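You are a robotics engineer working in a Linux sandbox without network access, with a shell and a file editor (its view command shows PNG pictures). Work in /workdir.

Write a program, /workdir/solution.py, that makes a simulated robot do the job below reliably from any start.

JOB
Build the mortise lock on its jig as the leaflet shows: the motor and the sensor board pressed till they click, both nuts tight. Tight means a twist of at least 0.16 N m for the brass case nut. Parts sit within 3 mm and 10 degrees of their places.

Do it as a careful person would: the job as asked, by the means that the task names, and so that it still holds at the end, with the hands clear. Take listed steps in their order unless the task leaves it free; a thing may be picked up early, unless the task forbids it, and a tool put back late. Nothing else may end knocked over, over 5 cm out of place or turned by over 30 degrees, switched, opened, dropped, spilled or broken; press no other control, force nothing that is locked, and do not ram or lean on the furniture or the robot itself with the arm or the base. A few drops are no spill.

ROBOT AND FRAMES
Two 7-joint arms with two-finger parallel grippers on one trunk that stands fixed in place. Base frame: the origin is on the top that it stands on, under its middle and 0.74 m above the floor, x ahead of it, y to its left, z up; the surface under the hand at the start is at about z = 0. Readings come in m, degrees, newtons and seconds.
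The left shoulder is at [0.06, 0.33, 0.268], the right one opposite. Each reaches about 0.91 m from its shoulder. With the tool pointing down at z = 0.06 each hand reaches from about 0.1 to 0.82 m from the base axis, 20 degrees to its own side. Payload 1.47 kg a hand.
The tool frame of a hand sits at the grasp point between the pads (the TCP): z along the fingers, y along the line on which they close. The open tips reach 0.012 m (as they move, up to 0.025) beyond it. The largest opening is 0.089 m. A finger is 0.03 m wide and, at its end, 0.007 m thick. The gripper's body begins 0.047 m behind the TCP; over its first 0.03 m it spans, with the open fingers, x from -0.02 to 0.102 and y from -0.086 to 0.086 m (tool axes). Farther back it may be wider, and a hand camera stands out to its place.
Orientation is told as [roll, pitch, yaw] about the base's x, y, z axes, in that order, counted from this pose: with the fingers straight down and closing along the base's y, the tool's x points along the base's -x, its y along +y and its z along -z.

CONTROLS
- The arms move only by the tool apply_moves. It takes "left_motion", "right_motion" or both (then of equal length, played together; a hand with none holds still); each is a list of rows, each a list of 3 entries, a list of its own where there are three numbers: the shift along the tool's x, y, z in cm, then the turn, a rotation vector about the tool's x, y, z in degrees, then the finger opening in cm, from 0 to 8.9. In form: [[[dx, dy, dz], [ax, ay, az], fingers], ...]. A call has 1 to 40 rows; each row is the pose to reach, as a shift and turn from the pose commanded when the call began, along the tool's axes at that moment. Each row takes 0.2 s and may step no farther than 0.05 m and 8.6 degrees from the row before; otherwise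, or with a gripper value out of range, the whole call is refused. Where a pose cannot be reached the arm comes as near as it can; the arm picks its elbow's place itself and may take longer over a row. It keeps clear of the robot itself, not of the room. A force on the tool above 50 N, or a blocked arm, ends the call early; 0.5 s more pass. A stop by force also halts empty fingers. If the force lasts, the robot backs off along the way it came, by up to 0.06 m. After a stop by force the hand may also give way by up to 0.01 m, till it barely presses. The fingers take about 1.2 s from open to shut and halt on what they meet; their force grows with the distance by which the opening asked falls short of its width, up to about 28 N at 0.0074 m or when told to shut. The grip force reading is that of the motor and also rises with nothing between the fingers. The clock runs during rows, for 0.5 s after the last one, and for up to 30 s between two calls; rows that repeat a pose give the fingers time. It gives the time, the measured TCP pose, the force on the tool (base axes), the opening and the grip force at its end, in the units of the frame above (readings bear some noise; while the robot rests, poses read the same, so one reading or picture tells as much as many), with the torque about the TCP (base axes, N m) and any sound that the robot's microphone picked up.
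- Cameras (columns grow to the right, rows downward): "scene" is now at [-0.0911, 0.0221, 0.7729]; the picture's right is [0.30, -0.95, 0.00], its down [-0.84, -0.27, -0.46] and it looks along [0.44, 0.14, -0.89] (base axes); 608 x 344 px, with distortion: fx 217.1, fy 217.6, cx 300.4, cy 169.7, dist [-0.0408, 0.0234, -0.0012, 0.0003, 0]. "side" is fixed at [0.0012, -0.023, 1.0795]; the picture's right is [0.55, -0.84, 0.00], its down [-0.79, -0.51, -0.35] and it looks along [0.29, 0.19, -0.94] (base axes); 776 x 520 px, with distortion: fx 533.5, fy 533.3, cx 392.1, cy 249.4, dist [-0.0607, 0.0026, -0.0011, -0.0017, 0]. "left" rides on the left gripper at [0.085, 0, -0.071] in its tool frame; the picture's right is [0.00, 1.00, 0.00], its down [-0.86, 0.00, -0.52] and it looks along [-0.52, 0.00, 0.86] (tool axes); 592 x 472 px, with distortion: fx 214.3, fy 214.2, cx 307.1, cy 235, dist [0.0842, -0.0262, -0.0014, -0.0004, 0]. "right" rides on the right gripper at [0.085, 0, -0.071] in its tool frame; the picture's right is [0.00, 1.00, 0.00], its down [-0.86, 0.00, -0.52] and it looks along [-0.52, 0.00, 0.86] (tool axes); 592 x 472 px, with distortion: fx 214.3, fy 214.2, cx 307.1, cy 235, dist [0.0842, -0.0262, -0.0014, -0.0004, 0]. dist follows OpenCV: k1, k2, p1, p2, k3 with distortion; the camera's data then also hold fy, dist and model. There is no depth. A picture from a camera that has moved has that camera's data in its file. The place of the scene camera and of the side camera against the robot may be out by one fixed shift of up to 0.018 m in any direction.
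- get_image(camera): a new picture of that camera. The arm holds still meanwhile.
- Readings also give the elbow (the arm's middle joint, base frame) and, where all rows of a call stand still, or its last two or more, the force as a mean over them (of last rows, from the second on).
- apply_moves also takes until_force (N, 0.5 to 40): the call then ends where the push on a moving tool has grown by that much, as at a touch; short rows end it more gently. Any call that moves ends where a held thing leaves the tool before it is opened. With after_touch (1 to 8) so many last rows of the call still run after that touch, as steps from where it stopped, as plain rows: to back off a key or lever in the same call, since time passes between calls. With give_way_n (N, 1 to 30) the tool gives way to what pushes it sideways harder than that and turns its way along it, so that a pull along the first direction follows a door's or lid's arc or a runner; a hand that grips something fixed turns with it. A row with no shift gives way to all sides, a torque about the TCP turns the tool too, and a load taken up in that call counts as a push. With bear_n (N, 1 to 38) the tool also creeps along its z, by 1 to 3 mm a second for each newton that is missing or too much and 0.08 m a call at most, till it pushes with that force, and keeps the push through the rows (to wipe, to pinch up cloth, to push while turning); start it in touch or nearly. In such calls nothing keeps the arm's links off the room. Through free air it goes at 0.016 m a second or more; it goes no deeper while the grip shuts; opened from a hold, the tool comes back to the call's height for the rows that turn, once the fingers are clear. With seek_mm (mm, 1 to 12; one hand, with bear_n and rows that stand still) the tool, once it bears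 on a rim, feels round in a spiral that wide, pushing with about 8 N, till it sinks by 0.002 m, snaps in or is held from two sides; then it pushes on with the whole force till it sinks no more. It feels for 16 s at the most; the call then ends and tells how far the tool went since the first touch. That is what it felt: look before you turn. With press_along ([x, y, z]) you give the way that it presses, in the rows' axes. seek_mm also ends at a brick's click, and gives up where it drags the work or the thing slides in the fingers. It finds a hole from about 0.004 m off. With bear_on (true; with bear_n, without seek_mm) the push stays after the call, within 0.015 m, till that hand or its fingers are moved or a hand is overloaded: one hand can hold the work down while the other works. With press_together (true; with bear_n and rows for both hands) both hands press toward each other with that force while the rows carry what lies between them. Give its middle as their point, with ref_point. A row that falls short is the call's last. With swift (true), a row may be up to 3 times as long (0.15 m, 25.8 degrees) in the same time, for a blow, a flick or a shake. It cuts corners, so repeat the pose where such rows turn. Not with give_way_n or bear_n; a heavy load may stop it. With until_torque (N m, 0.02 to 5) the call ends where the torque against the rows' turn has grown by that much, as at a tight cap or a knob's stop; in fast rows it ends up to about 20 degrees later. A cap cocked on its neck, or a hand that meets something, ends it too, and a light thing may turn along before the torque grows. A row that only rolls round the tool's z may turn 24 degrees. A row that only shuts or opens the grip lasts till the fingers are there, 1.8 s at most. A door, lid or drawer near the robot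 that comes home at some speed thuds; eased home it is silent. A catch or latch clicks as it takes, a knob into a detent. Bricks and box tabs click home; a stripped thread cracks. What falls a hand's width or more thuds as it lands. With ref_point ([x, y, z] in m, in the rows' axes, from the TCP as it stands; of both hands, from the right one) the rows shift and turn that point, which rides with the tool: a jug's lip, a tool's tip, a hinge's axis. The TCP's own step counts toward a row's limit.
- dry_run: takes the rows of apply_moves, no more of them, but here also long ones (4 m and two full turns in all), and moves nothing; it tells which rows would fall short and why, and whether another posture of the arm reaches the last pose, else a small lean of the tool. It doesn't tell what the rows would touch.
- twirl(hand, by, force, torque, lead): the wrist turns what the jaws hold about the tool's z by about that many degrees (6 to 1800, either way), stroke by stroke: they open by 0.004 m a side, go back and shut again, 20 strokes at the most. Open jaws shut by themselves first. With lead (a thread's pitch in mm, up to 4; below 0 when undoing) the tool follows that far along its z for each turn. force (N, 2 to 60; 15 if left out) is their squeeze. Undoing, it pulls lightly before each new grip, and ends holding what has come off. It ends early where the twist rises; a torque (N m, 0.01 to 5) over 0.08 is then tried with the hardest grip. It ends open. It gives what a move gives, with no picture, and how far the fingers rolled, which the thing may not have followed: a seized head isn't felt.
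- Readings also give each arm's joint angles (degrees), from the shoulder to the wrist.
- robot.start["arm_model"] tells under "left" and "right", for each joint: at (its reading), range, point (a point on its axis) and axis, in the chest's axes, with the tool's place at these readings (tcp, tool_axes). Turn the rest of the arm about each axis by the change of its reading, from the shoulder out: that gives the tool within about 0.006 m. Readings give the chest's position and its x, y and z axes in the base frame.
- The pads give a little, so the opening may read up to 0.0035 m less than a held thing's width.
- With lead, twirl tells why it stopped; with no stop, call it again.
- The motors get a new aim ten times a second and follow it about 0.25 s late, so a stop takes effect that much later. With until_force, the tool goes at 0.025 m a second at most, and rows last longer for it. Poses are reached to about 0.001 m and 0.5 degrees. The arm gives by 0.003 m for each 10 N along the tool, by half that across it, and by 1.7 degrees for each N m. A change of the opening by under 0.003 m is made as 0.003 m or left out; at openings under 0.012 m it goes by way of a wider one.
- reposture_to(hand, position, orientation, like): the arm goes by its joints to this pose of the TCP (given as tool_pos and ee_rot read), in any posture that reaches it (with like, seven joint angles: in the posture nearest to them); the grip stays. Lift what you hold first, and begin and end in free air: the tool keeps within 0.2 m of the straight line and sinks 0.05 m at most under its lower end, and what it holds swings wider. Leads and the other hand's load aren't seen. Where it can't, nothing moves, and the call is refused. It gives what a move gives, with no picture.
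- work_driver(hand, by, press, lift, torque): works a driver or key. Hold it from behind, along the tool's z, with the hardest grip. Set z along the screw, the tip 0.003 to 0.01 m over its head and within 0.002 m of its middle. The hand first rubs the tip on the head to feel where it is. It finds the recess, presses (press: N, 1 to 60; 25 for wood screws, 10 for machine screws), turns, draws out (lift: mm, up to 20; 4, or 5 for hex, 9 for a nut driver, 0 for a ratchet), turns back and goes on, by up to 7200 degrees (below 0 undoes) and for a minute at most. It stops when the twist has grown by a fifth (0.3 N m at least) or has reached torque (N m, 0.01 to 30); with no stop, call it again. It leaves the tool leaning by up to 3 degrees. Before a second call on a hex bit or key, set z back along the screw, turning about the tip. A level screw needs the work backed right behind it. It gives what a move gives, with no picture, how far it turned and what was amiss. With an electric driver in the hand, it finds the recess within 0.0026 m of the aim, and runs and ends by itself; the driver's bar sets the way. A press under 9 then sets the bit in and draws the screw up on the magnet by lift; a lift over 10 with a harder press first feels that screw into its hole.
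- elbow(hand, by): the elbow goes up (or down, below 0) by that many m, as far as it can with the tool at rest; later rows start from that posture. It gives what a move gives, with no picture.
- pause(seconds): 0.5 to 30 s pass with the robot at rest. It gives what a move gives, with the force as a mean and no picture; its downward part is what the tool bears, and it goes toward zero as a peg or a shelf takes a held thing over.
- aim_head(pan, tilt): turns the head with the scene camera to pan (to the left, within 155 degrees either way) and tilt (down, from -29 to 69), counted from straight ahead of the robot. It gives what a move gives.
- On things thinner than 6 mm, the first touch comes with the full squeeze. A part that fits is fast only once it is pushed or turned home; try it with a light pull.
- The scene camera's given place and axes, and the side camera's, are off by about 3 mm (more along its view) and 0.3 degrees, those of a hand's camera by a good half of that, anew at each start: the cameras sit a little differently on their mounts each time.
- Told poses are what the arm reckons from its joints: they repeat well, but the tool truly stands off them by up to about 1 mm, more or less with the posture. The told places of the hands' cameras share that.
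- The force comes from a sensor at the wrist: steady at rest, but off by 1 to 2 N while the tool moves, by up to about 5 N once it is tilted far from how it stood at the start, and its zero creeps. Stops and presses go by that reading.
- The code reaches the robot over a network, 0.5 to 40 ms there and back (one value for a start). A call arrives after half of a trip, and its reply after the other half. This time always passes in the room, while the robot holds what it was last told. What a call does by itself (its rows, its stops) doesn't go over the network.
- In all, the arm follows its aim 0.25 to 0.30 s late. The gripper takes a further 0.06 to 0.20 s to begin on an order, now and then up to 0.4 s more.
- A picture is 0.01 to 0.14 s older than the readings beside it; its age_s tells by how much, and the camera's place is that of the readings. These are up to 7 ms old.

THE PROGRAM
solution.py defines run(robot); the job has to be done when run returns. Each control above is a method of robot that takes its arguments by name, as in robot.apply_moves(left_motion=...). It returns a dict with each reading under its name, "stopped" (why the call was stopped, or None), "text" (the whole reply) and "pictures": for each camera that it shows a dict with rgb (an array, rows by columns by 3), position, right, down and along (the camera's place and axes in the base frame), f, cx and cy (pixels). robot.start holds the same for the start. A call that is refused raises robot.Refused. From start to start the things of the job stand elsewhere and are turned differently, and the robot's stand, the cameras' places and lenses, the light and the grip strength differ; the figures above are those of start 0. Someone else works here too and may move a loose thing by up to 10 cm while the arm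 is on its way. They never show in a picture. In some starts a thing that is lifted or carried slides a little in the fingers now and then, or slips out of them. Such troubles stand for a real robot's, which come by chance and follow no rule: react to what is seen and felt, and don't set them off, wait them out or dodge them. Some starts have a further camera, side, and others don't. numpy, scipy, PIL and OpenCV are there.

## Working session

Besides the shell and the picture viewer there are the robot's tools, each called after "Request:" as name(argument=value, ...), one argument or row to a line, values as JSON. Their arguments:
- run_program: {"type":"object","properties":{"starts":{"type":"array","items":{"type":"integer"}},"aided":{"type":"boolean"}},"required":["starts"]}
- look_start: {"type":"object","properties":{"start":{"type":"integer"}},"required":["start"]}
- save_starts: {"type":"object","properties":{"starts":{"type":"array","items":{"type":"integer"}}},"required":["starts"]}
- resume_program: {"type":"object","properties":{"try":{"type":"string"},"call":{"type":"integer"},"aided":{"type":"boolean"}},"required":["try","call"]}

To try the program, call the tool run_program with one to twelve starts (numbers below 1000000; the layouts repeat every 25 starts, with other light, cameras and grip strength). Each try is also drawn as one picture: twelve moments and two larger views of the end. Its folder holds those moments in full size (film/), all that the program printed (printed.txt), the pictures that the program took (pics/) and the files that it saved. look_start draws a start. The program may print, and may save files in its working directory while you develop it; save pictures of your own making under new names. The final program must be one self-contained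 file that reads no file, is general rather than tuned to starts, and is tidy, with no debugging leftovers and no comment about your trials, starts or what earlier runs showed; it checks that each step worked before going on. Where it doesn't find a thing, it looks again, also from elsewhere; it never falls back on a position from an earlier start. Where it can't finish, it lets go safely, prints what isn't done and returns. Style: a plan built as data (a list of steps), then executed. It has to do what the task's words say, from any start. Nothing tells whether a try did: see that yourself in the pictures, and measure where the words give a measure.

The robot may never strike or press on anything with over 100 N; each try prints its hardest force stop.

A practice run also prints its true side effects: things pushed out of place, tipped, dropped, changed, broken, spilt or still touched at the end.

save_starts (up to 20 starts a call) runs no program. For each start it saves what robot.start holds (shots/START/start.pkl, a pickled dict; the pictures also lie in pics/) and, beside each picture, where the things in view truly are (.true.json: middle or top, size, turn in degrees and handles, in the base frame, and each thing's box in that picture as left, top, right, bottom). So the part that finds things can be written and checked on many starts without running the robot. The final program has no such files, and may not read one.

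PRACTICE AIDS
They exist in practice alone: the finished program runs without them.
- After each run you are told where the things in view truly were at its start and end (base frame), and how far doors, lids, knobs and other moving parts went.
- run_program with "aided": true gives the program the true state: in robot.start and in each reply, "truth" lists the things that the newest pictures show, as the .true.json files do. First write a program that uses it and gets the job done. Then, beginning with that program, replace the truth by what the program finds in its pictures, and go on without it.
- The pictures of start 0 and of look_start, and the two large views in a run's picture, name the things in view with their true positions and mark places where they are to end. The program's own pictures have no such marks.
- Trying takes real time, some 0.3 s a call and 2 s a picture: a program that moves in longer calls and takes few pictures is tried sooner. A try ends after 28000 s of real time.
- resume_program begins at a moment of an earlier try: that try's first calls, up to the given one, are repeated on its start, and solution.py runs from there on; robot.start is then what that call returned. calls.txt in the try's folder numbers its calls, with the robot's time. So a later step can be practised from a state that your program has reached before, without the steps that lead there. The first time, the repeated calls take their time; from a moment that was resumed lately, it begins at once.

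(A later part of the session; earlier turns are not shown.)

View /workdir/tmp/v.jpg

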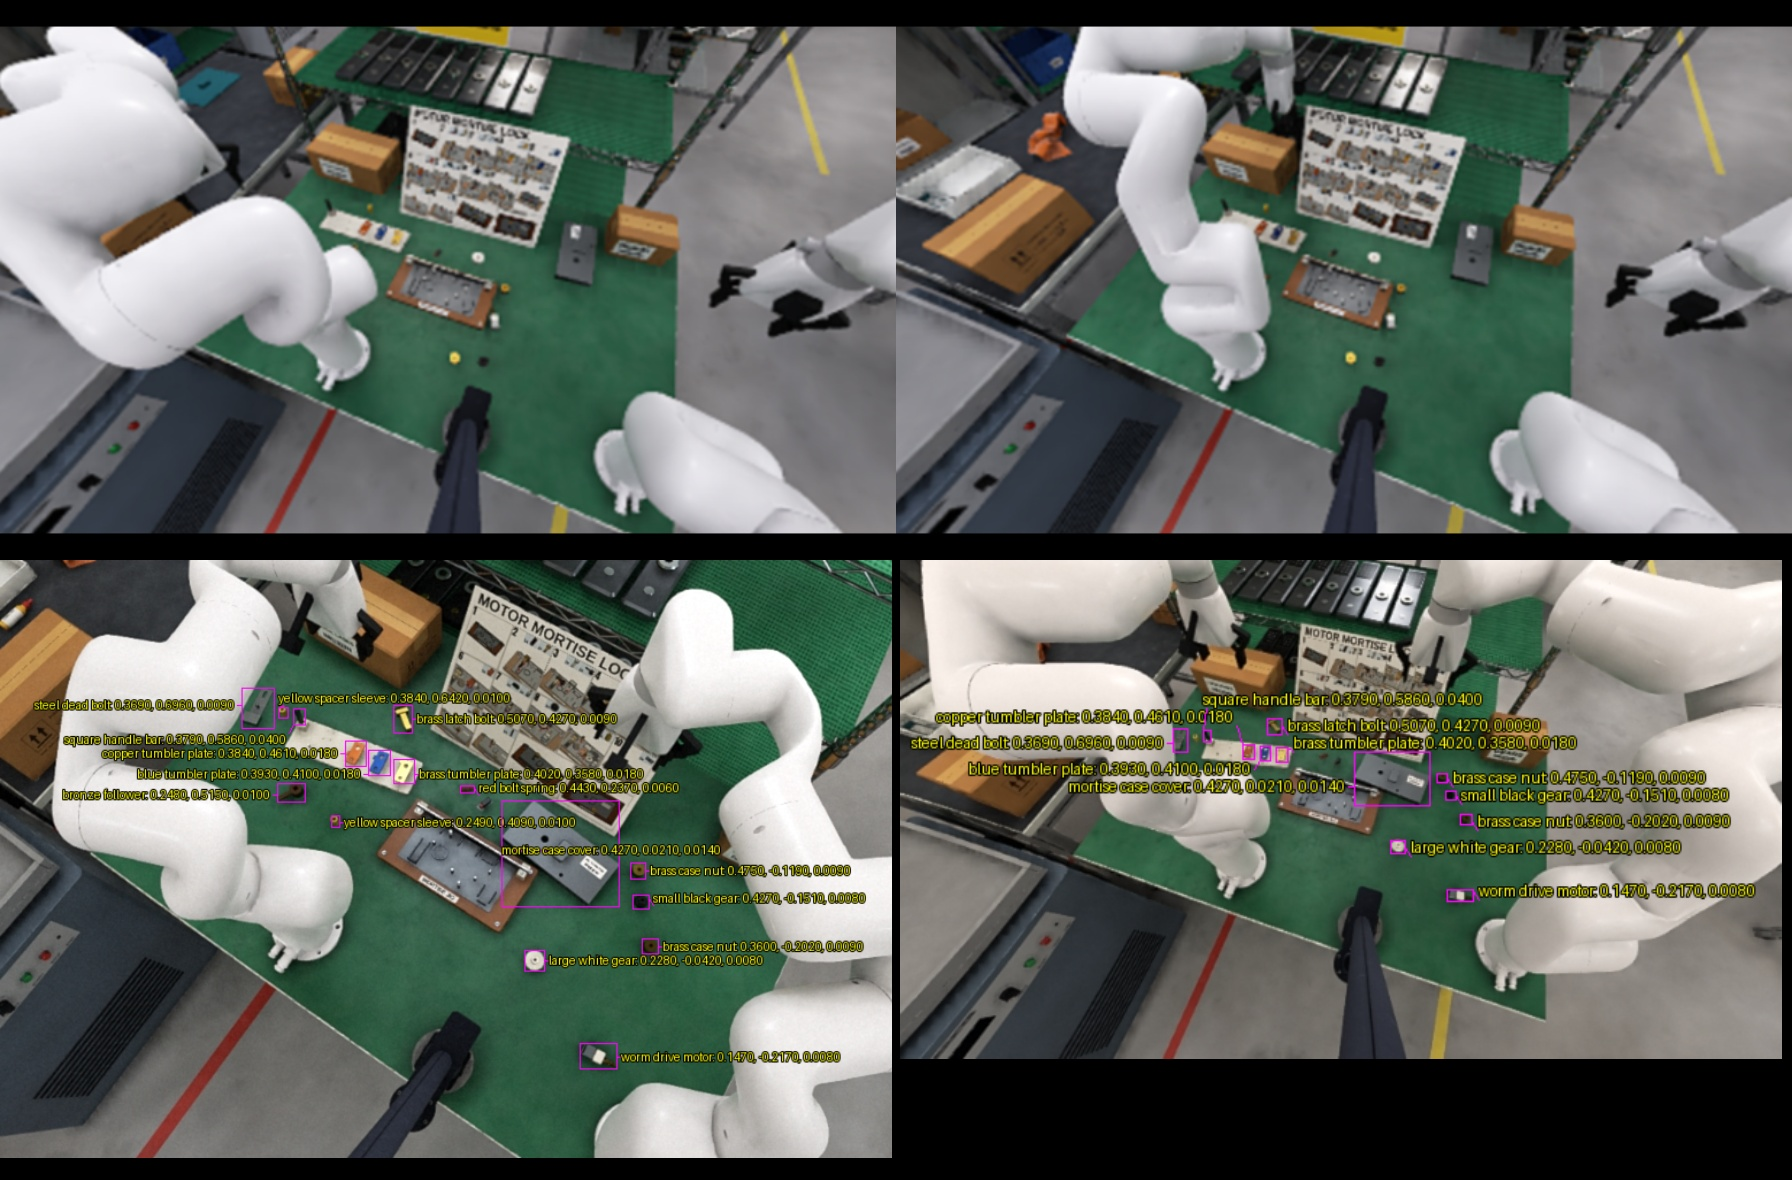

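```bash
cd /workdir && wc -l src/*.py && ls runs | tail -12 && cat src/a_geom.py src/b_edges.py
```

```text
  202 src/a_geom.py
  142 src/b_edges.py
  111 src/c_models.py
  423 src/d_find.py
  224 src/e_arm.py
  142 src/f_plan.py
  229 src/g_bench.py
  374 src/h_job.py
 1847 total
018_start4
018_start6
018_start7
018_start8
019_start0
020_start3
021_start1
021_start3
022_start1
022_start3
022_start5
022_start9
import contextlib
import functools
import itertools
from dataclasses import dataclass, field

import cv2
import numpy as np
from scipy import ndimage
from scipy.spatial import ConvexHull
from scipy.spatial.distance import cdist
from scipy.spatial.transform import Rotation


# ---------------------------------------------------------------- poses (mm, degrees)

def pose(x=0.0, y=0.0, z=0.0, yaw=0.0):
    return twist([x, y, z, 0.0, 0.0, yaw])


def twist(v):
    """The pose with shift v[:3] and rotation vector v[3:]."""
    T = np.eye(4)
    T[:3, :3] = cv2.Rodrigues(np.radians(np.array(v[3:6], float)))[0]
    T[:3, 3] = v[:3]
    return T


def about(point, v):
    """A twist whose rotation turns about a point."""
    return pose(*point) @ twist(v) @ pose(*-point)


def untwist(T):
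    return np.r_[T[:3, 3], Rotation.from_matrix(T[:3, :3]).as_rotvec(degrees=True)]


def inv(T):
    I = np.eye(4)
    I[:3, :3] = T[:3, :3].T
    I[:3, 3] = -T[:3, :3].T @ T[:3, 3]
    return I


def apply(T, points):
    return np.asarray(points, float) @ T[:3, :3].T + T[:3, 3]


def wrap(angle, period=360.0):
    return (angle + period / 2) % period - period / 2


def yaw_of(T):
    return np.degrees(np.arctan2(T[1, 0], T[0, 0]))


def tilt_of(T):
    return np.degrees(np.arccos(np.clip(T[2, 2], -1, 1)))


def upright(T):
    return pose(*T[:3, 3], yaw_of(T))


norm = np.linalg.norm


# ---------------------------------------------------------------- shapes

def rect(x0, x1, y0, y1):
    return np.array([[x0, y0], [x1, y0], [x1, y1], [x0, y1]], float)


def rounded(x0, x1, y0, y1, r):
    corners = rect(x0 + r, x1 - r, y0 + r, y1 - r)
    arcs = np.radians(180 + 90 * np.arange(4)[:, None] + np.array([0, 22.5, 45, 67.5, 90]))
    return (corners[:, None] + r * np.stack([np.cos(arcs), np.sin(arcs)], -1)).reshape(-1, 2)


def disc(x, y, r, n=24):
    a = np.arange(n) * 2 * np.pi / n
    return np.array([x, y]) + r * (1 + np.pi ** 2 / (3 * n * n)) * np.c_[np.cos(a), np.sin(a)]


def level(outline, z):
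    return np.c_[outline, np.full(len(outline), z)]


def prism(outline, z0, z1):
    return np.r_[level(outline, z0), level(outline, z1)]


def box(x0, x1, y0, y1, z0, z1):
    return prism(rect(x0, x1, y0, y1), z0, z1)


@dataclass
class Piece:
    """A convex solid, or a flat marking or hole (points in order, anticlockwise from above)."""
    points: np.ndarray
    colour: str = ''
    edges: str = 'all'          # which edges show: all, outline, top or none
    shade: int = 0              # -1 darker than what surrounds it, +1 lighter, 0 either
    flat: bool = False


class Shape:
    """A rigid thing made of pieces, with the edges that a camera can see on it."""

    def __init__(self, pieces):
        self.pieces = pieces
        self.points = np.concatenate([p.points for p in pieces])
        self.low, self.high = self.points.min(0), self.points.max(0)
        self.middle = (self.low + self.high) / 2
        self.solids = [p for p in pieces if not p.flat]
        self.planes, rows, first = [], [], 0
        for piece in pieces:
            for i, j, n1, n2 in self._rim(piece) if piece.flat else self._hull(piece):
                top = min(piece.points[[i, j], 2]) > piece.points[:, 2].max() - 1e-6
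                if piece.edges == 'none' or (piece.edges == 'top' and not top):
                    continue
                crease = piece.flat or (piece.edges != 'outline' and n1 @ n2 < 0.88)
                rows.append((first + i, first + j, n1, n2, crease, piece.shade, piece.points.mean(0)))
            first += len(piece.points)
        self.i, self.j, self.n1, self.n2, self.crease, self.shade, self.inside = map(np.array, zip(*rows))

    @staticmethod
    def _rim(piece):
        n = len(piece.points)
        up = np.cross(piece.points, np.roll(piece.points, -1, 0)).sum(0)
        return [(i, (i + 1) % n, up / norm(up), up / norm(up)) for i in range(n)]

    def _hull(self, piece):
        hull = ConvexHull(piece.points)
        self.planes.append(np.unique(hull.equations.round(5), axis=0))
        normals, edges = hull.equations[:, :3], []
        for f, (corners, beside) in enumerate(zip(hull.simplices, hull.neighbors)):
            for k, g in enumerate(beside):
                if g > f and normals[f] @ normals[g] < 0.9999:
                    edges.append((*np.delete(corners, k), normals[f], normals[g]))
        return edges

    def centre(self):
        volumes = [ConvexHull(p.points).volume for p in self.solids]
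        return np.average([p.points.mean(0) for p in self.solids], 0, volumes)

    def facets(self):
        """Points all over the solids' faces, with their normals and colours."""
        step, rows = 1 + (self.high - self.low).max() / 100, []
        for index, piece in enumerate(self.solids):
            hull = ConvexHull(piece.points)
            for (a, b, c), plane in zip(piece.points[hull.simplices], hull.equations):
                count = int(max(norm(b - a), norm(c - b), norm(a - c)) / step) + 1
                i, j = np.tril_indices(count + 1)
                points = a + (np.outer(i, b - a) + np.outer(j, c - b)) / count
                rows.append(np.c_[points, np.tile([*plane[:3], index], (len(points), 1))])
        rows = np.concatenate(rows)
        rows = rows[np.unique(np.round(rows[:, :3] / step), axis=0, return_index=True)[1]]
        return rows[:, :3], rows[:, 3:6], np.array([p.colour for p in self.solids])[rows[:, 6].astype(int)]

    def rests(self):
        """The poses in which it lies steadily on the table, with its centre over the origin; upright first."""
        points = np.concatenate([p.points for p in self.solids])
        planes = np.unique(ConvexHull(points).equations.round(5), axis=0)
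        rests = [pose(*-self.centre[:2])]
        for plane in planes[planes[:, 2] > -0.999]:
            rest = np.eye(4)
            rest[:3, :3] = Rotation.align_vectors([[0, 0, -1]], [plane[:3]])[0].as_matrix()
            rest[:3, 3] = *-apply(rest, self.centre)[:2], -plane[3]
            lying = apply(rest, points)
            if ConvexHull(lying[lying[:, 2] < 0.05, :2]).equations[:, 2].max() < -0.5:
                rests.append(rest)
        return np.array(rests)

    def behind(self, placement, things):
        """This shape with other things as cover, which hide its edges and show none."""
        return Shape(self.pieces + [Piece(apply(inv(placement) @ T, piece.points), edges='none')
                                    for shape, T in things for piece in shape.solids])

    def hides(self, eye, points):
        """Which points lie behind one of the solids, seen from the eye."""
        rays = points - eye
        reach = 1 - 0.15 / norm(rays, axis=1)
        hidden = np.zeros(len(points), bool)
        for planes in self.planes:
            rate = rays @ planes[:, :3].T
            rate[np.abs(rate) < 1e-9] = 1e-9
            at = -(planes[:, :3] @ eye + planes[:, 3] + 0.08) / rate
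            enter = np.where(rate < 0, at, 0).max(1)
            hidden |= enter < np.minimum(np.where(rate > 0, at, 1).min(1), reach)
        return hidden

    def clearance(self, points, up):
        """About how far points lie outside the solids; upright ones are taken to reach down to the table."""
        gaps = np.full(len(points), np.inf)
        near = np.maximum(self.low - points, points - self.high).max(1) < 50
        if near.any():
            walls = [planes[planes[:, :3] @ up > (-0.1 if up[2] > 0.99 else -2)] for planes in self.planes]
            gaps[near] = np.min([(w[:, :3] @ points[near].T + w[:, 3:]).max(0) for w in walls], 0)
        return gaps


# ---------------------------------------------------------------- pictures and edge fitting

class View:
    """A picture with its lens, the camera's pose and a mask of the pixels worth using."""

    def __init__(self, picture):
        self.rgb = np.asarray(picture['rgb'])[:, :, :3].astype(np.float32)
        self.height, self.width = self.rgb.shape[:2]
        self.focal = np.array([picture['f'], picture.get('fy', picture['f'])], float)
        self.centre = np.array([picture['cx'], picture['cy']], float)
        self.dist = np.array(picture.get('dist', np.zeros(5)), float)
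        u, _, vt = np.linalg.svd(np.array([picture[k] for k in ('right', 'down', 'along')], float).T)
        self.told = np.eye(4)
        self.told[:3, :3] = u @ vt
        self.told[:3, 3] = 1000 * np.asarray(picture['position'], float)
        self.pose = self.told
        self.free = np.ones((self.height, self.width), np.uint8)
        self.colours = {}

    def project(self, points):
        """Pixels of points in the camera's frame; the lens is taken as linear far outside the picture."""
        xy = points[..., :2] / np.maximum(points[..., 2:], 5.0)
        x, y = xy[..., 0], xy[..., 1]
        k1, k2, p1, p2, k3 = self.dist
        r2 = np.minimum(x * x + y * y, 3.0)
        radial = 1 + r2 * (k1 + r2 * (k2 + r2 * k3))
        a, b = np.clip(x, -2, 2), np.clip(y, -2, 2)
        bent = np.stack([x * radial + 2 * p1 * a * b + p2 * (r2 + 2 * a * a),
                         y * radial + p1 * (r2 + 2 * b * b) + 2 * p2 * a * b], -1)
        return bent * self.focal + self.centre

    def pixels(self, points):
        return self.project(apply(inv(self.pose), points))

    def look_up(self, image, uv, border=cv2.BORDER_CONSTANT):
        uv = uv.astype(np.float32)
        how = cv2.INTER_NEAREST if image.dtype == np.uint8 else cv2.INTER_LINEAR
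        return cv2.remap(image, uv[..., 0], uv[..., 1], how, borderMode=border)


class Sites:
    """Short stretches of a shape's visible edges, each with the colour steps found across it."""
    STEP = 0.5

    def __init__(self, view, shape, to_camera, reach, free=None, spacing=5.0):
        self.view, self.shape = view, shape
        eye = inv(to_camera)[:3, 3]
        a, b = shape.points[shape.i], shape.points[shape.j]
        front1, front2 = (((eye - a) * n).sum(1) > 0 for n in (shape.n1, shape.n2))
        seen = np.flatnonzero((front1 != front2) | (shape.crease & front1))
        span = norm(view.project(apply(to_camera, a[seen])) - view.project(apply(to_camera, b[seen])), axis=1)
        count = np.clip(np.round(span / spacing), 1, 150).astype(int)
        edge = np.repeat(seen, count)
        share = np.repeat(1.0 / count, count)
        t = (np.arange(len(edge)) - np.repeat(np.cumsum(count) - count, count) + 0.5) * share
        run = b[edge] - a[edge]
        points = a[edge] + run * t[:, None]
        uv = view.project(apply(to_camera, points))
        along = view.project(apply(to_camera, points + run * share[:, None] / 2)) - uv
        length = 2 * norm(along, axis=1)
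        normal = np.c_[along[:, 1], -along[:, 0]] * 2 / np.maximum(length, 1e-6)[:, None]
        inward = view.project(apply(to_camera, points + 0.05 * (shape.inside[edge] - points))) - uv
        normal *= np.where((inward * normal).sum(1) > 0, -1, 1)[:, None]
        keep = (length > 0.3) & (length < 4 * spacing) & (apply(to_camera, points)[:, 2] > 20)
        if len(edge):
            across = uv[:, None] + normal[:, None] * np.array([-2.0, 0.0, 2.0])[:, None]
            keep &= view.look_up(view.free if free is None else free, across).all(1)
            keep[keep] = ~shape.hides(eye, points[keep])
        self.edge, self.t, self.points = edge[keep], t[keep], points[keep]
        self.uv, self.normal, self.length = uv[keep], normal[keep], length[keep]
        self.offset = self.strength = np.zeros((0, 3))
        if keep.any():
            self._measure(along[keep], reach)

    def _measure(self, along, reach):
        steps = np.arange(-reach - 1.5, reach + 1.6, self.STEP)
        line = self.uv[:, None] + self.normal[:, None] * steps[:, None]
        profile = np.mean([self.view.look_up(self.view.rgb, line + along[:, None] * k, cv2.BORDER_REPLICATE)
                           for k in (-0.72, -0.24, 0.24, 0.72)], 0)
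        slope = ndimage.gaussian_filter1d(profile, 1.0, axis=1, order=1, mode='nearest') / self.STEP
        size = norm(slope, axis=2)
        left, middle, right = size[:, :-2], size[:, 1:-1], size[:, 2:]
        shade = self.shape.shade[self.edge][:, None]
        peak = (middle > left) & (middle >= right) & (slope[:, 1:-1].sum(2) * shade <= 0)
        offset = steps[1:-1] + self.STEP * 0.5 * (right - left) / np.maximum(2 * middle - left - right, 1e-6)
        height = np.where(peak & (np.abs(offset) <= reach), middle, 0)
        best = np.argsort(-height, axis=1)[:, :3]
        height = np.take_along_axis(height, best, 1)
        self.offset = np.where(height > 0, np.take_along_axis(offset, best, 1), 0)
        faint = np.clip(3 + 0.09 * profile.mean((1, 2)), 5, 12)[:, None]
        self.strength = height ** 2 / (height ** 2 + faint ** 2) * np.sqrt(height / (height[:, :1] + 1e-6))

    def shift(self, to_camera):
        """How far each site moves across its edge when the shape stands at this pose."""
        return ((self.view.project(apply(to_camera, self.points)) - self.uv) * self.normal).sum(1)


@dataclass
class Fit:
    x: np.ndarray = None
    match: float = 0.0          # share of the visible edge length that lies on a colour step
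    length: float = 0.0         # visible edge length, pixels
    pose: np.ndarray = None
    worth: float = 0.0          # the match, weighed by how well the colours agree


def fit_edges(shape, views, to_cameras, prior, reach=4.0, masks=None, start=None):
    """Finds the x, of about the prior's size, for which to_cameras(x) lays the edges onto the pictures."""
    prior = np.asarray(prior, float)
    x = np.zeros(len(prior)) if start is None else np.array(start, float)
    masks = masks or [None] * len(views)
    for width in ([reach] if reach > 3 else []) + [3.0, 2.0]:
        base, at = x.copy(), to_cameras(x)
        sites = [Sites(v, shape, T, width, m) for v, T, m in zip(views, at, masks)]
        length = np.concatenate([s.length for s in sites])
        if length.sum() < 10:
            return Fit(x)
        offset = np.concatenate([s.offset for s in sites])
        strength = np.concatenate([s.strength for s in sites])
        J = np.stack([np.concatenate([s.shift(T) for s, T in zip(sites, to_cameras(x + d))]) / 0.02
                      for d in 0.02 * np.eye(len(x))], 1)
        for sigma in np.geomspace(width / 2, 0.55, 8):
            miss = offset - (J @ (x - base))[:, None]
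            like = strength * np.exp(-0.5 * (miss / sigma) ** 2)
            share = like / (like.sum(1, keepdims=True) + 0.25)
            weight = length / 5.0 / sigma ** 2
            H = (J.T * weight * share.sum(1)) @ J + np.diag(prior ** -2)
            x = x + np.linalg.solve(H, J.T @ (weight * (share * miss).sum(1)) - x / prior ** 2)
    miss = offset - (J @ (x - base))[:, None]
    match = (strength * np.exp(-0.5 * (miss / 0.7) ** 2)).max(1) @ length / length.sum()
    return Fit(x, match, length.sum())


def fit_pose(shape, views, guess, prior, reach=4.0, masks=None):
    """Refines a pose in the base frame; the prior gives six sizes along and about the base's axes."""
    middle, cameras = apply(guess, shape.middle), [inv(v.pose) for v in views]
    fit = fit_edges(shape, views, lambda x: [C @ about(middle, x) @ guess for C in cameras],
                    np.maximum(prior, 1e-3), reach, masks)
    fit.pose = about(middle, fit.x) @ guess
    return fit
```

```bash
cd /workdir && cat src/c_models.py
```

```text
# ---------------------------------------------------------------- the things on the table

def block(x0, x1, y0, y1, z0, z1, colour='', **how):
    return Piece(box(x0, x1, y0, y1, z0, z1), colour, **how)


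def drum(r, z0, z1, colour):
    return Piece(prism(disc(0, 0, r), z0, z1), colour)


def roller(r, y0, y1, z, colour):
    return Piece(np.array([[a, y, b] for y in (y0, y1) for a, b in disc(0, z, r, 16)]), colour, 'outline')


def pin(x, y, r, z0, z1):
    return Piece(np.r_[prism(disc(x, y, r, 12), z0, z1 - 1.2), level(disc(x, y, r - 1, 12), z1)], 'steel', 'outline')


def patch(outline, z, colour='', shade=0):
    return Piece(level(outline, z), colour, shade=shade, flat=True)


def hole(x, y, r, z, shade=-1):
    return patch(disc(x, y, r, 16), z, shade=shade)


def through(*mouths):
    """Holes with their other mouths, in the underside."""
    return [*mouths] + [patch(mouth.points[::-1, :2], 0, shade=mouth.shade) for mouth in mouths]


def rail(x0, x1, y0, y1, height=4.9):
    """A low wall with a ridge along its longer side."""
    dx, dy = (1, 0) if x1 - x0 < y1 - y0 else (0, 1)
    ridge = level(rect(x0 + dx, x1 - dx, y0 + dy, y1 - dy), height)
    return Piece(np.r_[box(x0, x1, y0, y1, 0, height - 1.2), ridge], 'black', 'outline', -1)


def tumbler(colour, tab):
    return [block(-10.8, 10.8, -23.8, 23.8, 0, 3.8, colour), block(-15.1, -10.8, tab - 4.2, tab + 4.2, 0, 3.8, colour),
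            *through(hole(0, -16, 3.7, 3.8, 0), hole(0, 12, 4.7, 3.8, 0))]


def gear(r, colour):
    return [drum(r, 0, 10.1, colour), drum(6.9, 10.1, 16, colour), *through(hole(0, 0, 2.9, 16))]


# The jig's frame: origin on the middle of the case's floor, y toward the faceplate.
FLOOR = 15.0
FACEPLATE, FACEPLATE_TOP = 48.8, 23.0
POSTS, POST_TOP = ((-36, 35), (29, -38)), 31.0
SOCKET = (120.5, -17.3)         # where the bar stands on the tray
RING, TUMBLER_PIN, SMALL_PIN, LARGE_PIN = (-36, -1), (4, -21), (62, 14), (46, -11)

JIG = (
    [Piece(prism(rounded(-134.6, 134.6, -68.5, 70.7, 6), -FLOOR, -3.4), 'orange'),
     block(-99.8, 99.8, -48.7, FACEPLATE, -3.4, 0, 'grey', edges='top'),
     block(-119.4, 119.4, FACEPLATE, 51.5, -3.4, FACEPLATE_TOP, 'steel', edges='top'),
     patch(rect(-40.2, 40.2, -66.3, -54.1), -3.2, 'white', 1),
     Piece(np.r_[prism(disc(*RING, 15.5), 0, 3.5), level(disc(*RING, 14.5), 4.7)], 'black', 'outline', -1),
     rail(-79.5, -60.5, -44.5, -41.6, 8.5), rail(34, 58, 29.5, 32.5), rail(70, 88, -42.4, -39.5),
     pin(-54, 6.8, 2.5, 0, 14.4), pin(*TUMBLER_PIN, 3, 0, 19.2)]
    + [pin(x, y, 2.5, 0, 18.3) for x, y in (SMALL_PIN, LARGE_PIN)]
    + [pin(x, y, 2.9, 0, POST_TOP) for x, y in POSTS]
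    + [rail(x - 1.46, x + 1.46, y0, y1) for x, y0, y1 in (
        (-84, 30, FACEPLATE), (-56, 30, FACEPLATE), (-78, -41.6, 4.9), (-62, -41.6, 4.9),
        (-15, 28, FACEPLATE), (23, 28, FACEPLATE), (29.1, 33.1, FACEPLATE), (62.9, 33.1, FACEPLATE),
        (67.1, -34.9, -9.1), (90.9, -34.9, -9.1))]
    + [block(x - 8, x + 8, y0, y1, -3.4, 14.4, 'white') for x in (-111.9, 111.9) for y0, y1 in ((36.9, 48.7), (53, 61.8))]
    + [Piece(np.array([[a, 48.7, 0.3], [b, 48.7, 0.3], [b, 48.7, 15.5], [a, 48.7, 15.5]]), shade=-1, flat=True)
       for a, b in ((-82.5, -57.5), (-13.5, 21.5))])

SHAPES = {name: Shape(pieces) for name, pieces in {
    'jig': JIG,
    'spring': [roller(5.4, -12.7, 12.7, 5.5, 'red')],
    'latch bolt': [Piece(np.r_[box(-12, 12, 10.9, 31.1, 0, 2), level(rect(-12, 12, 10.9, 19), 14)], 'brass'),
                   block(-5.9, 5.9, -31.1, 10.9, 0, 9.2, 'brass'), block(-5.9, 5.9, -31.1, -23.9, 9.2, 16.6, 'brass')],
    'dead bolt': [block(-16.9, 16.9, 22.4, 44, 0, 13.4, 'steel'), block(-12.9, 12.9, -44, 22.4, 0, 3.6, 'steel'),
                  pin(0, 2.9, 2.9, 3.6, 17.3),
                  *through(patch(np.r_[disc(0, -25.2, 3.4, 16)[:9], disc(0, -35.8, 3.4, 16)[np.r_[8:16, 0]]], 3.6))],
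    'follower': [drum(12.2, 0, 18.8, 'bronze'), block(-39, -11.8, -3.9, 3.9, 12, 16.9, 'bronze'),
                 *through(patch(rect(-4.25, 4.25, -4.25, 4.25), 18.8, shade=-1))],
    'brass tumbler': tumbler('brass', 18.7),
    'blue tumbler': tumbler('blue', 6.6),
    'copper tumbler': tumbler('orange', -5.6),
    'sensor board': [block(-14.4, 14.4, -6.4, 6.4, 0, 2.3, 'black'), block(-15.1, 15.1, -7.1, 7.1, 2.3, 4, 'green', edges='top'),
                     block(-7.4, 12.7, -4.9, 4.9, 4, 14, 'black'), block(-12.2, -7.4, -3, 3, 6.6, 13.5, 'red')],
    'motor': [Piece(np.r_[prism(rounded(-9.7, 9.7, -31.2, -9, 3), 0, 13), level(rounded(-9, 9, -29.8, -10.7, 2), 14.9)], 'steel'),
              block(-10, 10, -9, 7.1, 0, 14.7, 'white'), roller(2.5, 7.1, 31.6, 8.5, 'brass')],
    'black gear': gear(11.9, 'black'),
    'white gear': gear(17, 'white'),
    'sleeve': [drum(6.45, 0, 20, 'yellow'), *through(hole(0, 0, 3.5, 20))],
    'cover': [block(-100, 100, -49, 48.3, 0, 18.5, 'grey'),
              Piece(np.r_[prism(rounded(-8.7, 16.8, -20.7, 18.8, 5), 18.5, 26.8),
                          level(rounded(-7.2, 15.3, -19.2, 17.3, 3.5), 28.3)], 'grey'),
              patch(rect(43, 89.2, 1.9, 24.2), 18.5, 'white', 1), hole(*RING, 7.5, 18.5, 0)]
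             + [hole(x, y, 3.8, 18.5, 0) for x, y in POSTS],
    'nut': [drum(11.9, 3.5, 18, 'brass'), drum(7.8, 0, 3.5, 'brass'), *through(hole(0, 0, 3, 18))],
    'bar': [block(-4, 4, -4, 4, 0, 64, 'black')],
    'tray': [Piece(prism(rounded(-135.5, 135.5, -37.7, 37.7, 5), 0, 8), 'white', 'outline')],
    'socket': [block(-9.7, 9.7, -9.7, 9.7, 0, 24, 'white')],
    'pedestal': [block(-7, 7, -21, 21, 0, 16, 'white')],
    'leaflet': [Piece(np.array([[x, y, z] for x in (-210.5, 210.5)
                                for y, z in ((-98, 0), (-100.3, 4), (46, 258), (98, 0))], float), 'print')],
    'large carton': [block(-130, 130, -78, 78, 0, 106, 'card')],
    'small carton': [block(-80, 80, -60, 60, 0, 85, 'card')],
    'column': [drum(63.6, 0, 8, ''), drum(47.7, 8, 200, '')],
    'pole': [drum(52, 0, 700, '')],
}.items()}
```

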